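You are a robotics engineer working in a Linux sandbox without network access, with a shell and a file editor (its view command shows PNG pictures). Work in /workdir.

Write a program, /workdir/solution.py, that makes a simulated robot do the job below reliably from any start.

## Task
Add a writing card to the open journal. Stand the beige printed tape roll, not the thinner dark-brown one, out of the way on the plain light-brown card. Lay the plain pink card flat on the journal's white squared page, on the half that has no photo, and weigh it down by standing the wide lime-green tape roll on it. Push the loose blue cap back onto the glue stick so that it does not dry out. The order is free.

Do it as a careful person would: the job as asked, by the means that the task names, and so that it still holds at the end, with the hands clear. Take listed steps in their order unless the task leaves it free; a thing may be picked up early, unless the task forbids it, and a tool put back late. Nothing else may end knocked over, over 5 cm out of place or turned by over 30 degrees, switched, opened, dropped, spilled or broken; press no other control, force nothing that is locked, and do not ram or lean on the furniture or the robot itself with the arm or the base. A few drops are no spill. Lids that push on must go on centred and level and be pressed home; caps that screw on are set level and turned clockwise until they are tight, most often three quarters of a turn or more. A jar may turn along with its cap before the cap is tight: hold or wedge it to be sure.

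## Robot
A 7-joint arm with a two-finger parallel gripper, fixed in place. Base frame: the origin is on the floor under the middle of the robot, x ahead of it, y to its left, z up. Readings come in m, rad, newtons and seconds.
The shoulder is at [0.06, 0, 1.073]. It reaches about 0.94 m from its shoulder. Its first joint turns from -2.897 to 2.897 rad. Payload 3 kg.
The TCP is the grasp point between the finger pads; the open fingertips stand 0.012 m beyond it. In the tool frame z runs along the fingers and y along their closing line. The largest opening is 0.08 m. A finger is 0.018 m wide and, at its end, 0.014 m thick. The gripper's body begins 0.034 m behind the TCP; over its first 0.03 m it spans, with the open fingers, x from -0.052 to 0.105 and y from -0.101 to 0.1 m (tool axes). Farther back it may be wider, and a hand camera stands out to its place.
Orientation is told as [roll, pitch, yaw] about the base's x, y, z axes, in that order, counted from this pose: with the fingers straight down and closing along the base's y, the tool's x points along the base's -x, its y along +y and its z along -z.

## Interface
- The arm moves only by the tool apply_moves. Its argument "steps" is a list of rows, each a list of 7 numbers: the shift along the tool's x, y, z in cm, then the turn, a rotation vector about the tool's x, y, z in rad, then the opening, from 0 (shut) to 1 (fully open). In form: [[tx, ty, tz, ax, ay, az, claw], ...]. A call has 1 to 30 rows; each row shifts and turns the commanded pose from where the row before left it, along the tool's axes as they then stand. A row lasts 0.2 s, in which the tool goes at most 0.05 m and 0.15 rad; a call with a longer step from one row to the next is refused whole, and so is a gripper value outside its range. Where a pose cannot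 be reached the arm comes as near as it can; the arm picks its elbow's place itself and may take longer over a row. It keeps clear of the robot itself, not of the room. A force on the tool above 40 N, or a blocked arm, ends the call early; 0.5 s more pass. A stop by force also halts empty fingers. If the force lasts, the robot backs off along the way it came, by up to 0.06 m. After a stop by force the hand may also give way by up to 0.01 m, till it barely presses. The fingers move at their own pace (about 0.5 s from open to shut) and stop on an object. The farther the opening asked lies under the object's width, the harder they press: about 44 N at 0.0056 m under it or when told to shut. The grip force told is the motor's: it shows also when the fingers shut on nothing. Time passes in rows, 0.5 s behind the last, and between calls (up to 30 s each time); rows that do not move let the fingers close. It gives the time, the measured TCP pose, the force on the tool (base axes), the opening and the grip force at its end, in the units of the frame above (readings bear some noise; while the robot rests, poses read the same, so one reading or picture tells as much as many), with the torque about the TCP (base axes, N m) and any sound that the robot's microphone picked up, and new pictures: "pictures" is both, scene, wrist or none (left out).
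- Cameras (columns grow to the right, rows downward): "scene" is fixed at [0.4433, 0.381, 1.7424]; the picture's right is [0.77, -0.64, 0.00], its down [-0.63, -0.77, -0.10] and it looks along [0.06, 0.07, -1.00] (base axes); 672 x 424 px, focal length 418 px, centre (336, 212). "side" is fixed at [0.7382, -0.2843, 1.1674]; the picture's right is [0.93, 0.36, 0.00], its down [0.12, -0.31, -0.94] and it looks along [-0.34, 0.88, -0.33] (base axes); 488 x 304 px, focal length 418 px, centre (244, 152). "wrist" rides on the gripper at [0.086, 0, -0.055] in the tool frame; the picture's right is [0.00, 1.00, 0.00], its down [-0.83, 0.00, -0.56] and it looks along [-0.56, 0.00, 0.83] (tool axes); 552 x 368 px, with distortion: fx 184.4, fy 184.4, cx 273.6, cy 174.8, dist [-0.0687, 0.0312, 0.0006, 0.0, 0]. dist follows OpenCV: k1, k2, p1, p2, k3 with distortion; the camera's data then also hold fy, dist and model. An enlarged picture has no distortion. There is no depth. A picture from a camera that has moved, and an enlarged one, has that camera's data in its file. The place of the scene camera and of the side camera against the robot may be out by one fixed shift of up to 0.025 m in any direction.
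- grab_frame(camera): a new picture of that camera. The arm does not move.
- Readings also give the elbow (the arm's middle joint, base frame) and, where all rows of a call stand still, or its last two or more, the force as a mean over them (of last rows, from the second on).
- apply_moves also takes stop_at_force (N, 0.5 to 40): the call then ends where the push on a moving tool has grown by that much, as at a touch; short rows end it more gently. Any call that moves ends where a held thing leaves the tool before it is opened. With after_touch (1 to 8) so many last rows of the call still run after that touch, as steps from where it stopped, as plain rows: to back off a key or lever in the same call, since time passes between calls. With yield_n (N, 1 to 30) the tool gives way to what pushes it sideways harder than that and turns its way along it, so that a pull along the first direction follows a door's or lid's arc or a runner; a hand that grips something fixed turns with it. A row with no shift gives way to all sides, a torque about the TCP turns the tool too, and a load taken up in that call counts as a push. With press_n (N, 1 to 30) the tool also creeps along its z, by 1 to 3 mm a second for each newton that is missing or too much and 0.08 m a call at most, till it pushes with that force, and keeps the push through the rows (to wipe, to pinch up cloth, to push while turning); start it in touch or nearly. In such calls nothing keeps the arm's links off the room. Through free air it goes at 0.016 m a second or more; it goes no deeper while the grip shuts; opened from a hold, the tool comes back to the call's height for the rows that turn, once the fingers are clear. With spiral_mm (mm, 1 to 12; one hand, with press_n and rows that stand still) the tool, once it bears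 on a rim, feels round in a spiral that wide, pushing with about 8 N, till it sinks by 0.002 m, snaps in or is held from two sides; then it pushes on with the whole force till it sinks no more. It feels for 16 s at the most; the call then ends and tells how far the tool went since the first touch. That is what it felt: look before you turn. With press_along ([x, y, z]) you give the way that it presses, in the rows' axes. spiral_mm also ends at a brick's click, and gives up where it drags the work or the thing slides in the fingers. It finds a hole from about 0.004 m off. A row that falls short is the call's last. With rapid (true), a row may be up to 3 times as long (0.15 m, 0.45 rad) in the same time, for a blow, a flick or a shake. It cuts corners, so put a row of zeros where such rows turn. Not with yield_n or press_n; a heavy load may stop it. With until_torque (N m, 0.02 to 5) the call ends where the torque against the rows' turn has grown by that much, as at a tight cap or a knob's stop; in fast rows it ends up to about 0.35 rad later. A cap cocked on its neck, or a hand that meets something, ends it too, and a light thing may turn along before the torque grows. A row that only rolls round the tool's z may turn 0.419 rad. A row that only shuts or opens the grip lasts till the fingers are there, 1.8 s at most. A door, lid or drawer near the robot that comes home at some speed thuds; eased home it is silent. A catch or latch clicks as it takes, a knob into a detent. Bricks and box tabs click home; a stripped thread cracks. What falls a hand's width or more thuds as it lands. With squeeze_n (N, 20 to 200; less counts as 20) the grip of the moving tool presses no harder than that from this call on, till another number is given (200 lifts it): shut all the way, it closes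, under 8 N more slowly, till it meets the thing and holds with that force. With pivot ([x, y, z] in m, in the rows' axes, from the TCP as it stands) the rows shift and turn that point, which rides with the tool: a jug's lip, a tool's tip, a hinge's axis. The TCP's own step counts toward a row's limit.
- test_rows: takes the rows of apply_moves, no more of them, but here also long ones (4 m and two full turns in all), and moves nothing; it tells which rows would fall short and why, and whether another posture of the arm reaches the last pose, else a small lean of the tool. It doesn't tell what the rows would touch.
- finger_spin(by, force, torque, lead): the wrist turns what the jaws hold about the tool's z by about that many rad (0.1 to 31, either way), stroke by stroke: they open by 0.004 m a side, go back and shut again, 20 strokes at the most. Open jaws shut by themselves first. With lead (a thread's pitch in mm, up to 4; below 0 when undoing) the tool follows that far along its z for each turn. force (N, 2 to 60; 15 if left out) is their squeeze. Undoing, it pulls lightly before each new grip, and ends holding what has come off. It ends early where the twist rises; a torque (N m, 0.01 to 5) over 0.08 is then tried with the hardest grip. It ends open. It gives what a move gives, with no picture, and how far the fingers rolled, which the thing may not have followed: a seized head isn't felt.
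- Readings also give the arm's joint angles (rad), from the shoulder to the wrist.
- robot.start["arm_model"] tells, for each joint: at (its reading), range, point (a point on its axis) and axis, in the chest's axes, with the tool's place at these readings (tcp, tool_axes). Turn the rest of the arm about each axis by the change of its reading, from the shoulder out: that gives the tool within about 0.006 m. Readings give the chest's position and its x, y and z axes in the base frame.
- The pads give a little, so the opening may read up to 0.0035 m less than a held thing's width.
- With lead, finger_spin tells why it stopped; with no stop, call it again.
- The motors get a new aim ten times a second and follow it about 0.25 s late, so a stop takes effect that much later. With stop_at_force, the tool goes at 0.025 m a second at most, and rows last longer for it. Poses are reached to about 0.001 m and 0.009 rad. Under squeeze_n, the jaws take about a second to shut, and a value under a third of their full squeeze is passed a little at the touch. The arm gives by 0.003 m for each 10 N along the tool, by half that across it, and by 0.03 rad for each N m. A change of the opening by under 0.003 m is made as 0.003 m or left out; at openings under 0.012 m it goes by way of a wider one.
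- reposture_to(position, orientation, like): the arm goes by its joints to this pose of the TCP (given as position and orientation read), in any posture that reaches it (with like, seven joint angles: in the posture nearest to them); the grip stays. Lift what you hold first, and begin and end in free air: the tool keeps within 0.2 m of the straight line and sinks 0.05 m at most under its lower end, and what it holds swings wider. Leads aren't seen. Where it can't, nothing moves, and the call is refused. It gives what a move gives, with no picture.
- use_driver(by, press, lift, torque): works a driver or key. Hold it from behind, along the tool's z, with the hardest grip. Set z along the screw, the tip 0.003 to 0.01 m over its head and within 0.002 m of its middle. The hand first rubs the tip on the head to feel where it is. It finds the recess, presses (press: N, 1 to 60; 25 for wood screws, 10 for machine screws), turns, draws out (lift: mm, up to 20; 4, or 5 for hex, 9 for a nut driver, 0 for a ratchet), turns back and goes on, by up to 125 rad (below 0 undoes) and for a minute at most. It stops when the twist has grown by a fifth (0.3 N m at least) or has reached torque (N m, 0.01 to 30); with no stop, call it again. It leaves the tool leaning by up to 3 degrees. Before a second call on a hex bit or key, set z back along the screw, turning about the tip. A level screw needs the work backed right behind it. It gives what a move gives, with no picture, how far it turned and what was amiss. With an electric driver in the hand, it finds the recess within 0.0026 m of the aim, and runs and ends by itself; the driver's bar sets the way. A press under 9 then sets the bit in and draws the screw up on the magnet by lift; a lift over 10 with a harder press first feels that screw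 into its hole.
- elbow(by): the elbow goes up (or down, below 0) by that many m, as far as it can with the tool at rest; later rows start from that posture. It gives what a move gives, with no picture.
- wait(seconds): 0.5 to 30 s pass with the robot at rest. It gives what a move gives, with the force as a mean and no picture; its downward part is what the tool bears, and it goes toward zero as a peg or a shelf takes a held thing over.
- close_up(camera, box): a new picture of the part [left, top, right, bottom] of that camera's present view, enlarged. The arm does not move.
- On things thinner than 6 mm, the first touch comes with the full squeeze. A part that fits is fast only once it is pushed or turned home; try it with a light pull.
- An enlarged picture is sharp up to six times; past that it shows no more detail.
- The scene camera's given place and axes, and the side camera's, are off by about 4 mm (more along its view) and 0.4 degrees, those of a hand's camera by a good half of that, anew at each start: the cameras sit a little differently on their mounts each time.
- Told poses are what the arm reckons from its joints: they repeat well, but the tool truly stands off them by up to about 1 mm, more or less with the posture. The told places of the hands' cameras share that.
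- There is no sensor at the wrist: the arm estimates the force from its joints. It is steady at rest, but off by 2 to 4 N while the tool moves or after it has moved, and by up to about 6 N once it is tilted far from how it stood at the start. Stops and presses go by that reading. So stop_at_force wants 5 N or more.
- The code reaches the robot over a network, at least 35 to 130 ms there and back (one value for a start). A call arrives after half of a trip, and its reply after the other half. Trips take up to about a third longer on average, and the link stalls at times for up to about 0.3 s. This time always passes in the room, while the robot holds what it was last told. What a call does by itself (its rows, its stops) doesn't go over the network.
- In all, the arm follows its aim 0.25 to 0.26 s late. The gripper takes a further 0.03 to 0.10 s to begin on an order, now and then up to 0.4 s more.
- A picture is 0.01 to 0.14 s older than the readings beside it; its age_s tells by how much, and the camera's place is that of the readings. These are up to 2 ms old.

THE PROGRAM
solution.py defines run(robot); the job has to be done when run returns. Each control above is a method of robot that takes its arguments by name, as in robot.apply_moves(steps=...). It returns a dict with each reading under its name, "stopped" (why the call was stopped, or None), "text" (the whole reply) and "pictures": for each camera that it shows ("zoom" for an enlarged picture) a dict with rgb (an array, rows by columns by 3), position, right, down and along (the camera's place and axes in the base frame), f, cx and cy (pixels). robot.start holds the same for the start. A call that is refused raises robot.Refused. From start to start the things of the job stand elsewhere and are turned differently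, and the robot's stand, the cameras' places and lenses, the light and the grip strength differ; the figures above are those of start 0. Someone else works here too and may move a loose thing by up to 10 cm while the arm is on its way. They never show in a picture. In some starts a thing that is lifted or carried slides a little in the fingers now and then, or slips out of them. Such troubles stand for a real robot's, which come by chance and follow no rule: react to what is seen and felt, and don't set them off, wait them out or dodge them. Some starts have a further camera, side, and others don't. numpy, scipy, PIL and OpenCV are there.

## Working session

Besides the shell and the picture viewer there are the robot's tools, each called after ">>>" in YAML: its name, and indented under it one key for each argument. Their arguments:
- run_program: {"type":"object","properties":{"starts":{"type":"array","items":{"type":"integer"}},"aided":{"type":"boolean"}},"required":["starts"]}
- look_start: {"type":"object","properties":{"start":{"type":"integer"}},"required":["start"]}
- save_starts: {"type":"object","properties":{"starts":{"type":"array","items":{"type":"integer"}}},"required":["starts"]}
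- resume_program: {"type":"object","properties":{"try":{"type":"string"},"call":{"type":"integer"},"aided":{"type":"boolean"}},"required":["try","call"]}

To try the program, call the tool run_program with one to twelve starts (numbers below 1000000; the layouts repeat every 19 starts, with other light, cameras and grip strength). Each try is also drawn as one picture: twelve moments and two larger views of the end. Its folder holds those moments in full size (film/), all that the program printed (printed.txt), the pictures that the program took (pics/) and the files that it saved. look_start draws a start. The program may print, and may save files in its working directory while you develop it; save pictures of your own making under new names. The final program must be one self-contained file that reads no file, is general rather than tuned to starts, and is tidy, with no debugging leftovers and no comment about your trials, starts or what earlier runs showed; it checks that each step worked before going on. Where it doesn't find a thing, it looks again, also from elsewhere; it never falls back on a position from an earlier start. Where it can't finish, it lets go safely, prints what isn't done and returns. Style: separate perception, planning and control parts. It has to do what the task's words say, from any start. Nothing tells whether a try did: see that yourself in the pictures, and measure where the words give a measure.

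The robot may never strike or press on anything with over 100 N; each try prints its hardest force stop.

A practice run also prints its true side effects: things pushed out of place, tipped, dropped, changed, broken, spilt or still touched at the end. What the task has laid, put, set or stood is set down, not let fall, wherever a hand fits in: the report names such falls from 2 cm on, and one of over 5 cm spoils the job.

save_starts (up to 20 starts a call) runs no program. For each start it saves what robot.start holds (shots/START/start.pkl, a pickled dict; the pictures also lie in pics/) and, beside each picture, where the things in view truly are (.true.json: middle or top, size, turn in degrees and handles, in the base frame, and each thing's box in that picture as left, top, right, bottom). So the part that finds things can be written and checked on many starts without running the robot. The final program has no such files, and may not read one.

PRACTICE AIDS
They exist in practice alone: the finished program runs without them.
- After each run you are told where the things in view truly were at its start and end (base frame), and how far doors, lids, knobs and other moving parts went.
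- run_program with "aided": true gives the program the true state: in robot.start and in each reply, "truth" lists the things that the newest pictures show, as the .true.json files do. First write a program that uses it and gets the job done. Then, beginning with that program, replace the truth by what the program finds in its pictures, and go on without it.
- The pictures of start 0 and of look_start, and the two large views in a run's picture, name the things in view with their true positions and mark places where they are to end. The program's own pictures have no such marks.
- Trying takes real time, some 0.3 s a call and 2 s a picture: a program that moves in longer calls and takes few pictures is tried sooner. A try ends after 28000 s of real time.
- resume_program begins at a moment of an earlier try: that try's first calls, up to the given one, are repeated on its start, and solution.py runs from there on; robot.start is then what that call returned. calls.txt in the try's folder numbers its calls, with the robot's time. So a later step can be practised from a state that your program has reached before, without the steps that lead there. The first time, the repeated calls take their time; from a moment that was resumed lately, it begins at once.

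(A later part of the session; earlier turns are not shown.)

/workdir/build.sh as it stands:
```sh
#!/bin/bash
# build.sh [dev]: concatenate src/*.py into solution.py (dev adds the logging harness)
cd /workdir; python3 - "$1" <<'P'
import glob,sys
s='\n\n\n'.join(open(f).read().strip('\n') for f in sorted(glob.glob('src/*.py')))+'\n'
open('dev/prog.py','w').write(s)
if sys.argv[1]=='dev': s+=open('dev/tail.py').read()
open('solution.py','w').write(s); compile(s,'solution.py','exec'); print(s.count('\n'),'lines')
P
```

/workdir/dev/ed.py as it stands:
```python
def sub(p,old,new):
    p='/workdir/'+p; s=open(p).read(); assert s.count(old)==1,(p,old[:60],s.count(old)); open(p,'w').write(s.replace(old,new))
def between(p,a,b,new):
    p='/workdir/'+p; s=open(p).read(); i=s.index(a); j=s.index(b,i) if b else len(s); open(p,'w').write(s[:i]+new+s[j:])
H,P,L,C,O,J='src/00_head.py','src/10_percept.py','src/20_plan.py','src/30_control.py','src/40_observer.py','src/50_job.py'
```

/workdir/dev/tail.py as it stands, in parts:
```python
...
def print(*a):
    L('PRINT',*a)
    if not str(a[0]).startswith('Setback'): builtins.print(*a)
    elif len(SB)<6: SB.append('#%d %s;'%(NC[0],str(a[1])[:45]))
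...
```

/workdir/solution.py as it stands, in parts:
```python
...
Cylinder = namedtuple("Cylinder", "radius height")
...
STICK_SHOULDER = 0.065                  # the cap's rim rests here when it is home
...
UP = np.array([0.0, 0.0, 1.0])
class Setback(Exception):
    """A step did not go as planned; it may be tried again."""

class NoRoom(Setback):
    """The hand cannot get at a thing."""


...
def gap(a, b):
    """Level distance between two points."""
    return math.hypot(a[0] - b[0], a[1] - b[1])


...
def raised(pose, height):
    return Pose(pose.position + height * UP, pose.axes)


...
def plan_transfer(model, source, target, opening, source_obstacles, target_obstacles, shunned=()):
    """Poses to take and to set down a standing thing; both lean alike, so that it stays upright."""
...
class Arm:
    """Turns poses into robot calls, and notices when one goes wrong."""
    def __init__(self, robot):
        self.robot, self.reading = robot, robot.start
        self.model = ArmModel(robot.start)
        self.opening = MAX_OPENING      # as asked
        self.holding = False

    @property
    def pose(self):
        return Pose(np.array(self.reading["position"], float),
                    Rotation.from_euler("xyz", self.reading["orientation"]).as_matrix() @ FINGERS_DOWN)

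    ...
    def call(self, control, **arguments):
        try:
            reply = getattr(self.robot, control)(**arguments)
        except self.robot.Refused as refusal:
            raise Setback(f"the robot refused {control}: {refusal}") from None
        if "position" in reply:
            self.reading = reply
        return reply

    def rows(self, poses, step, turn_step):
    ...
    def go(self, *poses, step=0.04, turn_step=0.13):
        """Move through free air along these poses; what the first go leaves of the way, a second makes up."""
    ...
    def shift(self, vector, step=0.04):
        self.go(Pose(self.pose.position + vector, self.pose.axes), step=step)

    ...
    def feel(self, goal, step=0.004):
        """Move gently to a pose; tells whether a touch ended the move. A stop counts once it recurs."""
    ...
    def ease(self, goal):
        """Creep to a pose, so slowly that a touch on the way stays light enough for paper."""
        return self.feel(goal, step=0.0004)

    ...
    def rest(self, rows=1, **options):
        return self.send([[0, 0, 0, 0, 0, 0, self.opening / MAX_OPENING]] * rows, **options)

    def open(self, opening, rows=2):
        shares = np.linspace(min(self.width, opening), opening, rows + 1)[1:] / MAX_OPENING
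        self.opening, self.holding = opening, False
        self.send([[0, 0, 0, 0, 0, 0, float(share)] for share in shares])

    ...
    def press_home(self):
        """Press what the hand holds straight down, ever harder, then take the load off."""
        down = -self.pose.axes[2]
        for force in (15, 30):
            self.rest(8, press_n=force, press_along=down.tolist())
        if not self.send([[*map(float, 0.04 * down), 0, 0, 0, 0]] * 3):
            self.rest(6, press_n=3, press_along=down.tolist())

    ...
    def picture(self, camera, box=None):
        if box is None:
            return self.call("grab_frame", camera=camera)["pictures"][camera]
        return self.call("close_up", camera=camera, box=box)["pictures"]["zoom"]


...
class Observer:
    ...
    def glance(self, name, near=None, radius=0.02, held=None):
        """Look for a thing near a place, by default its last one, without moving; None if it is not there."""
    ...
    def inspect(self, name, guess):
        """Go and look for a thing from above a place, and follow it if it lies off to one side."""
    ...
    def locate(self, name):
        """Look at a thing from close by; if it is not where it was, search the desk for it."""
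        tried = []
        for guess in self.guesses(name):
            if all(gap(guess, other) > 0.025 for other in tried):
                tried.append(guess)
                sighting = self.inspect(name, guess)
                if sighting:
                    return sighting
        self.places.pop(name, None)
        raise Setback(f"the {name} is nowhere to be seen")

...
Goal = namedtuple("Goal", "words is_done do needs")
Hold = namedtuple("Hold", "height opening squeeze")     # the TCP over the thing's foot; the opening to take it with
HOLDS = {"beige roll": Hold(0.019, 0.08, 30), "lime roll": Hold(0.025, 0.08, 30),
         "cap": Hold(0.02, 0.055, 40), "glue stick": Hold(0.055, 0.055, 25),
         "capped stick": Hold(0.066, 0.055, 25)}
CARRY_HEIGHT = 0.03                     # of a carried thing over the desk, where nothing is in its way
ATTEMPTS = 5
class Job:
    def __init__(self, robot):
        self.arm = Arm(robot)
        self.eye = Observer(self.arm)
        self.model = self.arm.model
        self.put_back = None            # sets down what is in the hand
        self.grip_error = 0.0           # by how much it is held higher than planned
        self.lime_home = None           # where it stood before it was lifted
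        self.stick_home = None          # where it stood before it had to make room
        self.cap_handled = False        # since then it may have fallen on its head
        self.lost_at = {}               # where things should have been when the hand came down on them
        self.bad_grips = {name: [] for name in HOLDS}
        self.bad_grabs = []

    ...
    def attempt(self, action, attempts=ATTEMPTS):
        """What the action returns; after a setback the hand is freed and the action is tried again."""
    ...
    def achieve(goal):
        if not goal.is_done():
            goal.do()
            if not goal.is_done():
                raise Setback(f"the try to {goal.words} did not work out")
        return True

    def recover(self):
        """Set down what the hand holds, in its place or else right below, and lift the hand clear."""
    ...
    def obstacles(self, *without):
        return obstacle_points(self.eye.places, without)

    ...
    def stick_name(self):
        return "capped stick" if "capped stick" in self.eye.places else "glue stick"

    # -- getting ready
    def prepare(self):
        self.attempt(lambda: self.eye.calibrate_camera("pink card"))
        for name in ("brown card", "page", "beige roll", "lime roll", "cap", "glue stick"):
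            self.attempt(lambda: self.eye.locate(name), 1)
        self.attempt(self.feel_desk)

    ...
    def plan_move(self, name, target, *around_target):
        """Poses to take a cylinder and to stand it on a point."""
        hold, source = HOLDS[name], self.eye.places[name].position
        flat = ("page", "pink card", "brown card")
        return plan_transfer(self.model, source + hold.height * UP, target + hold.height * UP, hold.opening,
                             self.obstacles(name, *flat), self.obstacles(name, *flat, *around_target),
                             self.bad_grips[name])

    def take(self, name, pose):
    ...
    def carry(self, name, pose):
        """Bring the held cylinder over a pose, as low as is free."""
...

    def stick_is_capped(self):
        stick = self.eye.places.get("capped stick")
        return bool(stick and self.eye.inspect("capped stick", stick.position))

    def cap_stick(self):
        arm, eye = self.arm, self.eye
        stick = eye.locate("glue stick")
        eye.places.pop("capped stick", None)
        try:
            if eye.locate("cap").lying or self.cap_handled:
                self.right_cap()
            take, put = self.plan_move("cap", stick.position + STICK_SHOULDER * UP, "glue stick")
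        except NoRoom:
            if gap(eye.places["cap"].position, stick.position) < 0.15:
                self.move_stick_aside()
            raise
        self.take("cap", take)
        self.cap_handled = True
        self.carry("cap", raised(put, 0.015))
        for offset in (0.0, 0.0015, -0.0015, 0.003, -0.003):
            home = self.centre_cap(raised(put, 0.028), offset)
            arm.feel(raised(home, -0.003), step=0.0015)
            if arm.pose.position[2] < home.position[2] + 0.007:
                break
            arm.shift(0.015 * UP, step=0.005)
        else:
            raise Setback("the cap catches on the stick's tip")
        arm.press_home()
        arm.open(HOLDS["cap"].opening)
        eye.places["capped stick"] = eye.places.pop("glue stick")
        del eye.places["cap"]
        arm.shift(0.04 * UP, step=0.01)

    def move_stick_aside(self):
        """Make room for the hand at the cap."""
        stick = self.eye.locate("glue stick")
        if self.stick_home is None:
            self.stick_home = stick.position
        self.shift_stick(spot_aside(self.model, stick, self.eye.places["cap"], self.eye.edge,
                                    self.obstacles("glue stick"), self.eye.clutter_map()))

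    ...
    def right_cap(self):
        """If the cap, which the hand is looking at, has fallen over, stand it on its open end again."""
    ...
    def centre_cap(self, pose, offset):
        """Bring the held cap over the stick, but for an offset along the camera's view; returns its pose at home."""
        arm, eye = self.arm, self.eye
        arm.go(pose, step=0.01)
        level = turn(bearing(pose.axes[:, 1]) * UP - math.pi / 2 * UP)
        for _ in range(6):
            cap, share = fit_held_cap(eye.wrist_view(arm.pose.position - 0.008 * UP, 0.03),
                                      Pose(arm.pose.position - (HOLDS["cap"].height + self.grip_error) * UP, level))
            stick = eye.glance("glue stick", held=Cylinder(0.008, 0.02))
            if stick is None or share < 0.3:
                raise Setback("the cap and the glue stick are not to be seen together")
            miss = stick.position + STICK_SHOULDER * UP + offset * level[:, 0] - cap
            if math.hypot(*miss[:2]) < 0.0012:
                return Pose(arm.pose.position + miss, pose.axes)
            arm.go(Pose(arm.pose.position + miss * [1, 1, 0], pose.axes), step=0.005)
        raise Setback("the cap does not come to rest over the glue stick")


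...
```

```bash
cd /workdir; cat > dev/y8.py <<'EOF'
_c2=Arm.call
def call2(self,control,**kw):
    r=_c2(self,control,**kw)
    if 'text' in r and any(w in r['text'].lower() for w in ('click','thud','snap','sound','heard')): builtins.print('#%d'%NC[0],kw.get('press_n'),[l for l in r['text'].splitlines() if any(w in l.lower() for w in ('click','thud','snap','sound','heard'))][:2])
    return r
Arm.call=call2
_ph=Arm.press_home
def ph(self):
    z0=self.pose.position[2]; _ph(self); z1=self.pose.position[2]
    p=self.pose
    self.go(raised(p,0.012),step=0.004); self.picture('wrist'); self.rest(5,) ; r=self.call('apply_moves',steps=[[0,0,0,0,0,0,0]],pictures='wrist')
    builtins.print('sank',round((z0-z1)*1000,1),'lifted: stick',TRUTH['glue stick']['centre'],'cap',TRUTH['glue cap']['centre'])
    self.ease(p)
Arm.press_home=ph
def _run(robot):
    job=Job(robot); job.prepare()
    g=Goal('cap',job.stick_is_capped,job.cap_stick,None)
    builtins.print(job.attempt(lambda:job.achieve(g)))
EOF
./build.sh dev; cat solution.py dev/y8.py > s.tmp && mv s.tmp solution.py
```

```text
1827 lines
```

>>> run_program:
  starts: [400,401,402,403]
  aided: true

```text
start 400: the program ran to its end; ended at 98 s after 63 calls; force stops 0; side effects: none; picture: runs/044_start400/film.png
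truly, at the start (base frame, m): vintage label tape roll middle [0.451, 0.713, 0.767], turned -31.0 degrees; kraft journalling card middle [0.327, 0.509, 0.75], turned -103.0 degrees; pink journalling card middle [0.363, 0.333, 0.75], turned -77.0 degrees; squared page lower half top [0.471, 0.699, 0.754], turned 2.0 degrees; wide lime tape roll middle [0.209, 0.731, 0.766], turned 157.0 degrees; glue stick middle [0.757, 0.387, 0.79], turned 154.0 degrees; black journal pen middle [0.106, 0.547, 0.755], turned 2.0 degrees; pen cap middle [0.16, 0.549, 0.756], turned 2.0 degrees; beach sticker photo middle [-0.007, 0.616, 0.751], turned 0.0 degrees; meadow sticker photo middle [0.077, 0.616, 0.751], turned 0.0 degrees
truly, at the end (base frame, m): vintage label tape roll middle [0.451, 0.713, 0.767], turned -31.0 degrees; kraft journalling card middle [0.327, 0.509, 0.75], turned -103.0 degrees; pink journalling card middle [0.363, 0.333, 0.75], turned -77.0 degrees; squared page lower half top [0.471, 0.699, 0.754], turned 2.0 degrees; wide lime tape roll middle [0.209, 0.731, 0.766], turned 157.0 degrees; glue stick middle [0.756, 0.387, 0.79], turned 154.0 degrees; glue cap middle [0.756, 0.387, 0.829], turned -11.0 degrees; double-sided tape roll middle [0.838, 0.588, 0.754], turned -93.0 degrees; small kraft tape roll middle [0.723, 0.66, 0.756], turned -78.0 degrees; playground photo middle [0.808, 0.661, 0.751], its own corners [[0.78, 0.599, 0.751], [0.856, 0.613, 0.751], [0.835, 0.723, 0.751], [0.76, 0.709, 0.751]], 100% lying open; botanical book page middle [0.828, 0.658, 0.75], its own corners [[0.79, 0.57, 0.75], [0.908, 0.605, 0.75], [0.866, 0.747, 0.75], [0.748, 0.712, 0.75]], 100% lying open; bead page marker middle [0.537, 0.643, 0.755], turned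 to 0.4 degrees (shut -100.0, open 100.0); bead page marker middle [0.521, 0.642, 0.755], turned to 0.4 degrees (shut -100.0, open 100.0); black tape roll middle [0.717, 0.719, 0.756], turned -125.0 degrees; navy tape roll middle [0.794, 0.715, 0.757], turned 16.0 degrees; poem page middle [0.906, 0.685, 0.751], its own corners [[0.795, 0.633, 0.751], [0.935, 0.566, 0.75], [1.015, 0.737, 0.763], [0.878, 0.805, 0.75]], 100% lying open
truly, parts that move: bead page marker turns from -100 (shut) to 100 (open) degrees: 0.4 at the start, 0.4 to 0.4 on the way, 0.4 at the end; bead page marker turns from -100 (shut) to 100 (open) degrees: 0.4 at the start, 0.4 to 0.4 on the way, 0.4 at the end; squared page turns from 0 (shut) to 180 (open) degrees: 180 at the start, 180 to 180 on the way, 180 at the end; journal front cover turns from 0 (shut) to 180 (open) degrees: 180 at the start, 180 to 180 on the way, 180 at the end; checked page turns from 0 (shut) to 180 (open) degrees: -0 at the start, -0 to -0 on the way, -0 at the end; tea-stained page turns from 0 (shut) to 180 (open) degrees: -0 at the start, -0 to -0 on the way, -0 at the end; blue page turns from 0 (shut) to 180 (open) degrees: -0 at the start, -0 to -0 on the way, -0 at the end; wallet flap turns from 179 (shut) to 0 (open) degrees: -0 at the start, -0 to -0 on the way, -0 at the end
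#51 15 ['heard: snap']
sank 1.1 lifted: stick [0.756, 0.387, 0.8] cap [0.757, 0.386, 0.839]
True
card [-361.2  119.3] -79 lime [402.6 141.2] beige [ 200.  -131.1] |

start 401: the program ran to its end; ended at 106 s after 63 calls; force stops 0; side effects: none; picture: runs/044_start401/film.png
truly, at the start (base frame, m): vintage label tape roll middle [0.649, -0.458, 0.767], turned 104.0 degrees; kraft journalling card middle [0.313, -0.299, 0.75], turned 146.0 degrees; pink journalling card middle [0.264, -0.472, 0.75], turned 48.0 degrees; squared page lower half top [0.649, -0.471, 0.754], turned -88.0 degrees; wide lime tape roll middle [0.681, -0.209, 0.766], turned 67.0 degrees; glue stick middle [0.209, -0.78, 0.79], turned 90.0 degrees
truly, at the end (base frame, m): vintage label tape roll middle [0.649, -0.458, 0.767], turned 104.0 degrees; kraft journalling card middle [0.313, -0.299, 0.75], turned 146.0 degrees; pink journalling card middle [0.264, -0.472, 0.75], turned 48.0 degrees; squared page lower half top [0.649, -0.471, 0.754], turned -88.0 degrees; wide lime tape roll middle [0.681, -0.209, 0.766], turned 67.0 degrees; glue stick middle [0.21, -0.781, 0.79], turned 91.0 degrees; glue cap middle [0.21, -0.781, 0.829], turned -107.0 degrees; double-sided tape roll middle [0.538, -0.838, 0.754], turned 177.0 degrees; small kraft tape roll middle [0.61, -0.723, 0.756], turned -168.0 degrees; playground photo middle [0.611, -0.808, 0.751], its own corners [[0.549, -0.78, 0.751], [0.563, -0.856, 0.751], [0.673, -0.835, 0.751], [0.659, -0.76, 0.751]], 100% lying open; botanical book page middle [0.608, -0.828, 0.75], its own corners [[0.52, -0.79, 0.75], [0.555, -0.908, 0.75], [0.697, -0.866, 0.75], [0.662, -0.748, 0.75]], 100% lying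 open
truly, parts that move: bead page marker turns from -100 (shut) to 100 (open) degrees: 0.4 at the start, 0.4 to 0.4 on the way, 0.4 at the end; squared page turns from 0 (shut) to 180 (open) degrees: 180 at the start, 180 to 180 on the way, 180 at the end; journal front cover turns from 0 (shut) to 180 (open) degrees: 180 at the start, 180 to 180 on the way, 180 at the end; checked page turns from 0 (shut) to 180 (open) degrees: -0 at the start, -0 to -0 on the way, -0 at the end; tea-stained page turns from 0 (shut) to 180 (open) degrees: -0 at the start, -0 to -0 on the way, -0 at the end; blue page turns from 0 (shut) to 180 (open) degrees: -0 at the start, -0 to -0 on the way, -0 at the end; bead page marker turns from -100 (shut) to 100 (open) degrees: 0.4 at the start, 0.4 to 0.4 on the way, 0.4 at the end; bead page marker turns from -100 (shut) to 100 (open) degrees: 0.4 at the start, 0.4 to 0.4 on the way, 0.4 at the end
#52 30 ['heard: snap']
sank 2.8 lifted: stick [0.21, -0.78, 0.801] cap [0.21, -0.781, 0.84]
True
card [-384.6   12.6] -44 lime [426.  248.1] beige [ 330.3 -170.9] |

start 402: the program ran to its end; ended at 105 s after 63 calls; force stops 0; side effects: none; picture: runs/044_start402/film.png
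truly, at the start (base frame, m): vintage label tape roll middle [0.631, 0.505, 0.767], turned -54.0 degrees; kraft journalling card middle [0.302, 0.394, 0.75], turned 59.0 degrees; pink journalling card middle [0.405, 0.268, 0.75], turned 140.0 degrees; squared page lower half top [0.651, 0.48, 0.754], turned -43.0 degrees; wide lime tape roll middle [0.488, 0.687, 0.766], turned 112.0 degrees; glue stick middle [0.774, -0.098, 0.79], turned 30.0 degrees; glue cap middle [0.636, 0.198, 0.764], turned -45.0 degrees
truly, at the end (base frame, m): vintage label tape roll middle [0.631, 0.505, 0.767], turned -54.0 degrees; kraft journalling card middle [0.302, 0.394, 0.75], turned 59.0 degrees; pink journalling card middle [0.473, 0.341, 0.75], turned 140.0 degrees; squared page lower half top [0.651, 0.48, 0.754], turned -43.0 degrees; wide lime tape roll middle [0.488, 0.687, 0.766], turned 112.0 degrees; glue stick middle [0.772, -0.099, 0.79], turned 30.0 degrees; glue cap middle [0.772, -0.099, 0.829], turned -71.0 degrees; double-sided tape roll middle [0.832, 0.141, 0.754], turned -138.0 degrees; botanical book page middle [0.874, 0.198, 0.75], its own corners [[0.785, 0.162, 0.75], [0.893, 0.104, 0.75], [0.963, 0.234, 0.75], [0.856, 0.293, 0.75]], 100% lying open; playground photo middle [0.862, 0.215, 0.751], its own corners [[0.799, 0.19, 0.751], [0.862, 0.147, 0.751], [0.925, 0.239, 0.751], [0.862, 0.282, 0.751]], 100% lying open; poem page middle [0.949, 0.162, 0.751], its own corners [[0.833, 0.204, 0.751], [0.884, 0.057, 0.75], [1.062, 0.121, 0.763], [1.013, 0.267, 0.75]], 100% lying open; small kraft tape roll middle [0.802, 0.274, 0.756], turned -123.0 degrees; navy tape roll middle [0.89, 0.262, 0.757], turned -29.0 degrees; charcoal tape roll middle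 [0.936, 0.241, 0.761], turned 18.0 degrees; peach paper sheet middle [0.949, 0.231, 0.75], its own corners [[0.844, 0.195, 0.75], [0.959, 0.121, 0.75], [1.053, 0.267, 0.75], [0.938, 0.341, 0.75]], 100% lying open; scalloped note card middle [0.947, 0.26, 0.751], its own corners [[0.908, 0.262, 0.751], [0.964, 0.226, 0.751], [0.985, 0.259, 0.75], [0.929, 0.294, 0.751]], 100% lying open
truly, parts that move: bead page marker turns from -100 (shut) to 100 (open) degrees: 0.4 at the start, 0.4 to 0.4 on the way, 0.4 at the end; squared page turns from 0 (shut) to 180 (open) degrees: 180 at the start, 180 to 180 on the way, 180 at the end; journal front cover turns from 0 (shut) to 180 (open) degrees: 180 at the start, 180 to 180 on the way, 180 at the end; checked page turns from 0 (shut) to 180 (open) degrees: -0 at the start, -0 to -0 on the way, -0 at the end; tea-stained page turns from 0 (shut) to 180 (open) degrees: -0 at the start, -0 to -0 on the way, -0 at the end; blue page turns from 0 (shut) to 180 (open) degrees: -0 at the start, -0 to -0 on the way, -0 at the end; bead page marker turns from -100 (shut) to 100 (open) degrees: 0.4 at the start, 0.4 to 0.4 on the way, 0.4 at the end; bead page marker turns from -100 (shut) to 100 (open) degrees: 0.4 at the start, 0.4 to 0.4 on the way, 0.4 at the end
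#52 30 ['heard: snap']
sank 1.2 lifted: stick [0.772, -0.096, 0.8] cap [0.773, -0.097, 0.839]
True
card [-322.6   36.1] 3 lime [363.3 225.6] beige [ 305.4 -165.1] |

start 403: the program ran to its end; ended at 99 s after 63 calls; force stops 0; side effects: none; picture: runs/044_start403/film.png
truly, at the start (base frame, m): vintage label tape roll middle [0.485, 0.699, 0.767], turned 112.0 degrees; kraft journalling card middle [0.322, 0.464, 0.75], turned 156.0 degrees; pink journalling card middle [0.44, 0.406, 0.75], turned 154.0 degrees; squared page lower half top [0.471, 0.699, 0.754], turned 2.0 degrees; wide lime tape roll middle [0.209, 0.731, 0.766], turned 157.0 degrees; glue stick middle [0.726, 0.291, 0.79], turned -9.0 degrees
truly, at the end (base frame, m): vintage label tape roll middle [0.485, 0.699, 0.767], turned 112.0 degrees; kraft journalling card middle [0.322, 0.464, 0.75], turned 156.0 degrees; pink journalling card middle [0.44, 0.406, 0.75], turned 154.0 degrees; squared page lower half top [0.471, 0.699, 0.754], turned 2.0 degrees; wide lime tape roll middle [0.209, 0.731, 0.766], turned 157.0 degrees; glue stick middle [0.727, 0.291, 0.79], turned -9.0 degrees; glue cap middle [0.727, 0.291, 0.829], turned -16.0 degrees; double-sided tape roll middle [0.838, 0.588, 0.754], turned -93.0 degrees; small kraft tape roll middle [0.723, 0.66, 0.756], turned -78.0 degrees; bead page marker middle [0.537, 0.643, 0.755], turned to 0.4 degrees (shut -100.0, open 100.0); bead page marker middle [0.521, 0.642, 0.755], turned to 0.4 degrees (shut -100.0, open 100.0); playground photo middle [0.808, 0.661, 0.751], its own corners [[0.78, 0.599, 0.751], [0.856, 0.613, 0.751], [0.835, 0.723, 0.751], [0.76, 0.709, 0.751]], 100% lying open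; botanical book page middle [0.828, 0.658, 0.75], its own corners [[0.79, 0.57, 0.75], [0.908, 0.605, 0.75], [0.866, 0.747, 0.75], [0.748, 0.712, 0.75]], 100% lying open
truly, parts that move: squared page turns from 0 (shut) to 180 (open) degrees: 180 at the start, 180 to 180 on the way, 180 at the end; journal front cover turns from 0 (shut) to 180 (open) degrees: 180 at the start, 180 to 180 on the way, 180 at the end; checked page turns from 0 (shut) to 180 (open) degrees: -0 at the start, -0 to -0 on the way, -0 at the end; tea-stained page turns from 0 (shut) to 180 (open) degrees: -0 at the start, -0 to -0 on the way, -0 at the end; blue page turns from 0 (shut) to 180 (open) degrees: -0 at the start, -0 to -0 on the way, -0 at the end; wallet flap turns from 179 (shut) to 0 (open) degrees: -0 at the start, -0 to -0 on the way, -0 at the end; bead page marker turns from -100 (shut) to 100 (open) degrees: 0.4 at the start, 0.4 to 0.4 on the way, 0.4 at the end; bead page marker turns from -100 (shut) to 100 (open) degrees: 0.4 at the start, 0.4 to 0.4 on the way, 0.4 at the end
#51 15 ['heard: snap']
sank 1.9 lifted: stick [0.726, 0.291, 0.8] cap [0.726, 0.291, 0.839]
True
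card [-292.2   40.2] -28 lime [332.3 220.4] beige [ 228.7 -171.1] |
```

```bash
cd /workdir; cat > /tmp/e5.py <<'EOF'
from ed import *
sub(C,'''        self.holding = False

    @property
    def pose''','''        self.holding = False
        self.snaps = 0                  # how many the microphone has picked up

    @property
    def pose''')
sub(C,'''        if "position" in reply:
            self.reading = reply
''','''        if "position" in reply:
            self.reading = reply
        self.snaps += "snap" in str(reply.get("heard"))
''')
sub(J,'''"capped stick": Hold(0.066, 0.055, 25)}''','''"capped stick": Hold(STICK_SHOULDER + 0.02, 0.055, 40)}''')
sub(J,'''        self.cap_handled = False        # since then it may have fallen on its head
''','''        self.cap_handled = False        # since then it may have fallen on its head, or onto the stick
        self.cap_fast = False
''')
sub(J,'''        return "capped stick" if "capped stick" in self.eye.places else "glue stick"
''','''        return "capped stick" if self.cap_fast else "glue stick"
''')
sub(J,'''        flat = ("page", "pink card", "brown card")
        return plan_transfer(self.model, source + hold.height * UP, target + hold.height * UP, hold.opening,
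                             self.obstacles(name, *flat), self.obstacles(name, *flat, *around_target),
                             self.bad_grips[name])
''','''        ignored = (name, "page", "pink card", "brown card", *PARTS.get(name, ()))
        return plan_transfer(self.model, source + hold.height * UP, target + hold.height * UP, hold.opening,
                             self.obstacles(*ignored), self.obstacles(*ignored, *around_target), self.bad_grips[name])
''')
sub(J,'''CARRY_HEIGHT =''','''PARTS = {"capped stick": ("glue stick", "cap")}
CARRY_HEIGHT =''')
between(J,'    def stick_is_capped(self):','    def move_stick_aside','''    def stick_is_capped(self):
        return self.cap_fast and bool(self.eye.locate("capped stick"))

    def cap_stick(self):
        arm, eye = self.arm, self.eye
        stick = eye.locate("glue stick")
        eye.places.pop("capped stick", None)
        if self.cap_handled and eye.glance("capped stick", stick.position):
            pose, _ = self.plan_move("capped stick", stick.position)
            self.take("capped stick", pose)
            if not self.stick_follows():
                self.seat_cap(pose)
        else:
            self.seat_cap(self.fetch_cap(stick))
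        self.cap_fast = True
        eye.places["capped stick"] = eye.places.pop("glue stick")
        eye.places.pop("cap", None)
        arm.open(HOLDS["cap"].opening)
        arm.shift(0.04 * UP, step=0.01)

    def fetch_cap(self, stick):
        """Take the cap and bring it over the stick; returns the pose in which it is to go home."""
        try:
            if self.eye.locate("cap").lying or self.cap_handled:
                self.right_cap()
            take, put = self.plan_move("cap", stick.position + STICK_SHOULDER * UP, "glue stick")
        except NoRoom:
            if gap(self.eye.places["cap"].position, stick.position) < 0.15:
                self.move_stick_aside()
            raise
        self.take("cap", take)
        self.cap_handled = True
        self.carry("cap", raised(put, 0.015))
        return put

    def seat_cap(self, pose):
        """Lower the held cap over the stick's tip and press it on, till it snaps in or stands a light pull."""
        arm, snaps = self.arm, self.arm.snaps
        for offset in (0.0, 0.0015, -0.0015, 0.003, -0.003):
            home = self.centre_cap(raised(pose, 0.028), offset)
            arm.feel(raised(home, -0.003), step=0.0015)
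            if arm.pose.position[2] < home.position[2] + 0.007:
                arm.press_home()
                if arm.snaps > snaps or self.stick_follows():
                    return
            arm.shift(0.015 * UP, step=0.005)
        raise Setback("the cap does not go home on the stick")

    def stick_follows(self):
        """Whether the stick comes along when the cap on it is lifted a little; both are lowered again."""
        arm, eye, pose = self.arm, self.eye, self.arm.pose
        before = eye.glance("glue stick", held=HELD_CAP) or eye.places["glue stick"]
        arm.shift(0.008 * UP, step=0.004)
        after = eye.glance("glue stick", held=HELD_CAP)
        eye.places["glue stick"] = before
        arm.ease(pose)
        return after is None or gap(after.position, before.position) > 0.003

''')
sub(J,'held=Cylinder(0.008, 0.02)','held=HELD_CAP')
sub(J,'''CARRY_HEIGHT =''','''HELD_CAP = Cylinder(0.008, 0.02)        # as much of it as surely hides the stick from the hand's camera
CARRY_HEIGHT =''')
EOF
PYTHONPATH=dev python3 /tmp/e5.py
cat > dev/y8.py <<'EOF'
_c2=Arm.call; MUTE=[False]; WEAK=[0]
def call2(self,control,**kw):
    s=self.snaps; r=_c2(self,control,**kw)
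    if 'heard' in r.get('text',''): builtins.print('#%d'%NC[0],kw.get('press_n'),{k:v for k,v in r.items() if 'snap' in str(v) and k!='text' or 'thud' in str(v) and k!='text'})
    if MUTE[0]: self.snaps=s
    return r
Arm.call=call2
_ph=Arm.press_home
def ph(self):
    if WEAK[0]>0: WEAK[0]-=1; return
    _ph(self)
Arm.press_home=ph
_sf=Job.stick_follows
def sf(self):
    r=_sf(self); builtins.print('follows',r); return r
Job.stick_follows=sf
def _run(robot):
    job=Job(robot); job.prepare(); arm=job.arm; eye=job.eye
    mode=int(round(eye.locate('glue stick').position[0]*100))
    g=Goal('cap',job.stick_is_capped,job.cap_stick,None)
    if mode in (75,76): MUTE[0]=True; WEAK[0]=1; builtins.print('mute+weak')
    else:
        put=job.fetch_cap(eye.locate('glue stick')); job.centre_cap(raised(put,0.028),0.0 if mode<75 else 0.003); builtins.print('drop')
        arm.open(0.04); job.recover(); builtins.print(TRUTH['glue cap']['centre'],TRUTH['glue cap']['tilt'])
    builtins.print(job.attempt(lambda:job.achieve(g)))
EOF
./build.sh dev; cat solution.py dev/y8.py > s.tmp && mv s.tmp solution.py
```

```text
1856 lines
```

>>> run_program:
  starts: [400,401,402,403]
  aided: true

```text
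start 400: the program ran to its end; ended at 116 s after 78 calls; force stops 0; side effects: none; picture: runs/045_start400/film.png
truly, at the start (base frame, m): vintage label tape roll middle [0.451, 0.713, 0.767], turned -31.0 degrees; kraft journalling card middle [0.327, 0.509, 0.75], turned -103.0 degrees; pink journalling card middle [0.363, 0.333, 0.75], turned -77.0 degrees; squared page lower half top [0.471, 0.699, 0.754], turned 2.0 degrees; wide lime tape roll middle [0.209, 0.731, 0.766], turned 157.0 degrees; glue stick middle [0.757, 0.387, 0.79], turned 154.0 degrees; black journal pen middle [0.106, 0.547, 0.755], turned 2.0 degrees; pen cap middle [0.16, 0.549, 0.756], turned 2.0 degrees; beach sticker photo middle [-0.007, 0.616, 0.751], turned 0.0 degrees; meadow sticker photo middle [0.077, 0.616, 0.751], turned 0.0 degrees
truly, at the end (base frame, m): vintage label tape roll middle [0.451, 0.713, 0.767], turned -31.0 degrees; kraft journalling card middle [0.327, 0.509, 0.75], turned -103.0 degrees; pink journalling card middle [0.363, 0.333, 0.75], turned -77.0 degrees; squared page lower half top [0.471, 0.699, 0.754], turned 2.0 degrees; wide lime tape roll middle [0.209, 0.731, 0.766], turned 157.0 degrees; glue stick middle [0.76, 0.388, 0.79], turned 154.0 degrees; glue cap middle [0.76, 0.388, 0.829], turned -26.0 degrees; double-sided tape roll middle [0.838, 0.588, 0.754], turned -93.0 degrees; small kraft tape roll middle [0.723, 0.66, 0.756], turned -78.0 degrees; playground photo middle [0.808, 0.661, 0.751], its own corners [[0.78, 0.599, 0.751], [0.856, 0.613, 0.751], [0.835, 0.723, 0.751], [0.76, 0.709, 0.751]], 100% lying open; botanical book page middle [0.828, 0.658, 0.75], its own corners [[0.79, 0.57, 0.75],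 [0.908, 0.605, 0.75], [0.866, 0.747, 0.75], [0.748, 0.712, 0.75]], 100% lying open; bead page marker middle [0.537, 0.643, 0.755], turned to 0.4 degrees (shut -100.0, open 100.0); bead page marker middle [0.521, 0.642, 0.755], turned to 0.4 degrees (shut -100.0, open 100.0); black tape roll middle [0.717, 0.719, 0.756], turned -125.0 degrees; navy tape roll middle [0.794, 0.715, 0.757], turned 16.0 degrees; poem page middle [0.906, 0.685, 0.751], its own corners [[0.795, 0.633, 0.751], [0.935, 0.566, 0.75], [1.015, 0.737, 0.763], [0.878, 0.805, 0.75]], 100% lying open
truly, parts that move: bead page marker turns from -100 (shut) to 100 (open) degrees: 0.4 at the start, 0.4 to 0.4 on the way, 0.4 at the end; bead page marker turns from -100 (shut) to 100 (open) degrees: 0.4 at the start, 0.4 to 0.4 on the way, 0.4 at the end; squared page turns from 0 (shut) to 180 (open) degrees: 180 at the start, 180 to 180 on the way, 180 at the end; journal front cover turns from 0 (shut) to 180 (open) degrees: 180 at the start, 180 to 180 on the way, 180 at the end; checked page turns from 0 (shut) to 180 (open) degrees: -0 at the start, -0 to -0 on the way, -0 at the end; tea-stained page turns from 0 (shut) to 180 (open) degrees: -0 at the start, -0 to -0 on the way, -0 at the end; blue page turns from 0 (shut) to 180 (open) degrees: -0 at the start, -0 to -0 on the way, -0 at the end; wallet flap turns from 179 (shut) to 0 (open) degrees: -0 at the start, -0 to -0 on the way, -0 at the end
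mute+weak
follows False
#66 15 {'heard': 'snap'}
follows True
True
card [-361.3  120. ] -79 lime [402.8 139.9] beige [ 199.8 -130.6] |

start 401: the program ran to its end; ended at 379 s after 289 calls; force stops 0; side effects: none; picture: runs/045_start401/film.png
truly, at the start (base frame, m): vintage label tape roll middle [0.649, -0.458, 0.767], turned 104.0 degrees; kraft journalling card middle [0.313, -0.299, 0.75], turned 146.0 degrees; pink journalling card middle [0.264, -0.472, 0.75], turned 48.0 degrees; squared page lower half top [0.649, -0.471, 0.754], turned -88.0 degrees; wide lime tape roll middle [0.681, -0.209, 0.766], turned 67.0 degrees; glue stick middle [0.209, -0.78, 0.79], turned 90.0 degrees
truly, at the end (base frame, m): vintage label tape roll middle [0.649, -0.458, 0.767], turned 104.0 degrees; kraft journalling card middle [0.313, -0.299, 0.75], turned 146.0 degrees; pink journalling card middle [0.264, -0.472, 0.75], turned 48.0 degrees; squared page lower half top [0.649, -0.471, 0.754], turned -88.0 degrees; wide lime tape roll middle [0.681, -0.209, 0.766], turned 67.0 degrees; glue stick middle [0.209, -0.78, 0.79], turned 90.0 degrees; glue cap middle [0.209, -0.78, 0.83], turned -109.0 degrees; pen cap middle [0.499, -0.16, 0.756], turned -88.0 degrees; bead page marker middle [0.592, -0.521, 0.755], turned to 0.4 degrees (shut -100.0, open 100.0); bead page marker middle [0.593, -0.537, 0.755], turned to 0.4 degrees (shut -100.0, open 100.0)
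truly, parts that move: bead page marker turns from -100 (shut) to 100 (open) degrees: 0.4 at the start, 0.4 to 0.4 on the way, 0.4 at the end; squared page turns from 0 (shut) to 180 (open) degrees: 180 at the start, 180 to 180 on the way, 180 at the end; journal front cover turns from 0 (shut) to 180 (open) degrees: 180 at the start, 180 to 180 on the way, 180 at the end; checked page turns from 0 (shut) to 180 (open) degrees: -0 at the start, -0 to -0 on the way, -0 at the end; tea-stained page turns from 0 (shut) to 180 (open) degrees: -0 at the start, -0 to -0 on the way, -0 at the end; blue page turns from 0 (shut) to 180 (open) degrees: -0 at the start, -0 to -0 on the way, -0 at the end; bead page marker turns from -100 (shut) to 100 (open) degrees: 0.4 at the start, 0.4 to 0.4 on the way, 0.4 at the end; bead page marker turns from -100 (shut) to 100 (open) degrees: 0.4 at the start, 0.4 to 0.4 on the way, 0.4 at the end
drop
[0.209, -0.78, 0.83] 0
None
card [-384.6   12.4] -44 lime [426.  247.7] beige [ 330.1 -170.8] | #97 the glue stick is nowhere to be seen; #144 the glue stick is nowhere to be seen; #193 the glue stick is nowhere to be seen; #241 the glue stick is nowhere to be seen; #288 the glue stick is nowhere to be seen;

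start 402: the program ran to its end; ended at 332 s after 198 calls; force stops 0; side effects: none; picture: runs/045_start402/film.png
truly, at the start (base frame, m): vintage label tape roll middle [0.631, 0.505, 0.767], turned -54.0 degrees; kraft journalling card middle [0.302, 0.394, 0.75], turned 59.0 degrees; pink journalling card middle [0.405, 0.268, 0.75], turned 140.0 degrees; squared page lower half top [0.651, 0.48, 0.754], turned -43.0 degrees; wide lime tape roll middle [0.488, 0.687, 0.766], turned 112.0 degrees; glue stick middle [0.774, -0.098, 0.79], turned 30.0 degrees; glue cap middle [0.636, 0.198, 0.764], turned -45.0 degrees
truly, at the end (base frame, m): vintage label tape roll middle [0.631, 0.505, 0.767], turned -54.0 degrees; kraft journalling card middle [0.302, 0.394, 0.75], turned 59.0 degrees; pink journalling card middle [0.405, 0.268, 0.75], turned 140.0 degrees; squared page lower half top [0.651, 0.48, 0.754], turned -43.0 degrees; wide lime tape roll middle [0.488, 0.687, 0.766], turned 112.0 degrees; glue stick middle [0.774, -0.097, 0.79], turned 30.0 degrees; glue cap middle [0.774, -0.097, 0.829], turned -153.0 degrees; double-sided tape roll middle [0.832, 0.141, 0.754], turned -138.0 degrees; botanical book page middle [0.874, 0.198, 0.75], its own corners [[0.785, 0.162, 0.75], [0.893, 0.104, 0.75], [0.963, 0.234, 0.75], [0.856, 0.293, 0.75]], 100% lying open; playground photo middle [0.862, 0.215, 0.751], its own corners [[0.799, 0.19, 0.751], [0.862, 0.147, 0.751], [0.925, 0.239, 0.751], [0.862, 0.282, 0.751]], 100% lying open; poem page middle [0.949, 0.162, 0.751], its own corners [[0.833, 0.204, 0.751], [0.884, 0.057, 0.75], [1.062, 0.121, 0.763], [1.013, 0.267, 0.75]], 100% lying open; small kraft tape roll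 middle [0.802, 0.274, 0.756], turned -123.0 degrees; navy tape roll middle [0.89, 0.262, 0.757], turned -29.0 degrees; charcoal tape roll middle [0.936, 0.241, 0.761], turned 18.0 degrees; peach paper sheet middle [0.949, 0.231, 0.75], its own corners [[0.844, 0.195, 0.75], [0.959, 0.121, 0.75], [1.053, 0.267, 0.75], [0.938, 0.341, 0.75]], 100% lying open; scalloped note card middle [0.947, 0.26, 0.751], its own corners [[0.908, 0.262, 0.751], [0.964, 0.226, 0.751], [0.985, 0.259, 0.75], [0.929, 0.294, 0.751]], 100% lying open
truly, parts that move: bead page marker turns from -100 (shut) to 100 (open) degrees: 0.4 at the start, 0.4 to 0.4 on the way, 0.4 at the end; squared page turns from 0 (shut) to 180 (open) degrees: 180 at the start, 180 to 180 on the way, 180 at the end; journal front cover turns from 0 (shut) to 180 (open) degrees: 180 at the start, 180 to 180 on the way, 180 at the end; checked page turns from 0 (shut) to 180 (open) degrees: -0 at the start, -0 to -0 on the way, -0 at the end; tea-stained page turns from 0 (shut) to 180 (open) degrees: -0 at the start, -0 to -0 on the way, -0 at the end; blue page turns from 0 (shut) to 180 (open) degrees: -0 at the start, -0 to -0 on the way, -0 at the end; bead page marker turns from -100 (shut) to 100 (open) degrees: 0.4 at the start, 0.4 to 0.4 on the way, 0.4 at the end; bead page marker turns from -100 (shut) to 100 (open) degrees: 0.4 at the start, 0.4 to 0.4 on the way, 0.4 at the end
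drop
#52 None {'heard': 'thud'}
[0.798, -0.014, 0.764] 180
#192 30 {'heard': 'snap'}
True
card [-322.    36.8] 3 lime [363.4 224.7] beige [ 304.7 -165.8] | #94 the cap has moved;

start 403: the program ran to its end; ended at 283 s after 236 calls; force stops 0; side effects: none; picture: runs/045_start403/film.png
truly, at the start (base frame, m): vintage label tape roll middle [0.485, 0.699, 0.767], turned 112.0 degrees; kraft journalling card middle [0.322, 0.464, 0.75], turned 156.0 degrees; pink journalling card middle [0.44, 0.406, 0.75], turned 154.0 degrees; squared page lower half top [0.471, 0.699, 0.754], turned 2.0 degrees; wide lime tape roll middle [0.209, 0.731, 0.766], turned 157.0 degrees; glue stick middle [0.726, 0.291, 0.79], turned -9.0 degrees
truly, at the end (base frame, m): vintage label tape roll middle [0.485, 0.699, 0.767], turned 112.0 degrees; kraft journalling card middle [0.322, 0.464, 0.75], turned 156.0 degrees; pink journalling card middle [0.44, 0.406, 0.75], turned 154.0 degrees; squared page lower half top [0.471, 0.699, 0.754], turned 2.0 degrees; wide lime tape roll middle [0.209, 0.731, 0.766], turned 157.0 degrees; glue stick middle [0.726, 0.291, 0.79], turned -9.0 degrees; glue cap middle [0.726, 0.291, 0.83], turned -20.0 degrees
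truly, parts that move: squared page turns from 0 (shut) to 180 (open) degrees: 180 at the start, 180 to 180 on the way, 180 at the end; journal front cover turns from 0 (shut) to 180 (open) degrees: 180 at the start, 180 to 180 on the way, 180 at the end; checked page turns from 0 (shut) to 180 (open) degrees: -0 at the start, -0 to -0 on the way, -0 at the end; tea-stained page turns from 0 (shut) to 180 (open) degrees: -0 at the start, -0 to -0 on the way, -0 at the end; blue page turns from 0 (shut) to 180 (open) degrees: -0 at the start, -0 to -0 on the way, -0 at the end; wallet flap turns from 179 (shut) to 0 (open) degrees: -0 at the start, -0 to -0 on the way, -0 at the end; bead page marker turns from -100 (shut) to 100 (open) degrees: 0.4 at the start, 0.4 to 0.4 on the way, 0.4 at the end; bead page marker turns from -100 (shut) to 100 (open) degrees: 0.4 at the start, 0.4 to 0.4 on the way, 0.4 at the end
drop
[0.726, 0.291, 0.83] 0
None
card [-291.5   41.1] -28 lime [333.6 219.2] beige [ 228.1 -171.4] | #88 the glue stick is nowhere to be seen; #124 the glue stick is nowhere to be seen; #160 the glue stick is nowhere to be seen; #196 the glue stick is nowhere to be seen; #233 the glue stick is nowhere to be seen;
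```

```bash
cd /workdir; cat > /tmp/e6.py <<'EOF'
from ed import *
sub(H,'''class NoRoom(Setback):''','''class NotFound(Setback):
    """A thing is nowhere to be seen."""


class NoRoom(Setback):''')
sub(O,'''raise Setback(f"the {name} is nowhere to be seen")''','''raise NotFound(f"the {name} is nowhere to be seen")''')
between(J,'    def cap_stick(self):','    def fetch_cap','''    def cap_stick(self):
        arm, eye = self.arm, self.eye
        stick = eye.places.get("glue stick")
        eye.places.pop("capped stick", None)
        try:
            self.seat_cap(self.fetch_cap(eye.locate("glue stick")))
        except NotFound:
            if not (self.cap_handled and stick and eye.inspect("capped stick", stick.position)):
                raise
            self.reseat_cap()
        self.cap_fast = True
        eye.places["capped stick"] = eye.places.pop("glue stick")
        eye.places.pop("cap", None)
        arm.open(HOLDS["cap"].opening)
        arm.shift(0.04 * UP, step=0.01)

''')
sub(J,'''    def stick_follows(self):''','''    def reseat_cap(self):
        """The cap has slipped onto the stick: grip it there and see that it is fast."""
        stick = self.eye.places["glue stick"] = self.eye.places["capped stick"]
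        pose, _ = self.plan_move("capped stick", stick.position)
        self.take("capped stick", pose)
        if not self.stick_follows():
            self.seat_cap(pose)

    def stick_follows(self):''')
EOF
PYTHONPATH=dev python3 /tmp/e6.py; sed -i "s/if mode in (75,76)/if mode in (99,)/; s/0.0 if mode<75 else 0.003/0.0/" dev/y8.py; ./build.sh dev; cat solution.py dev/y8.py > s.tmp && mv s.tmp solution.py
```

```text
1867 lines
```

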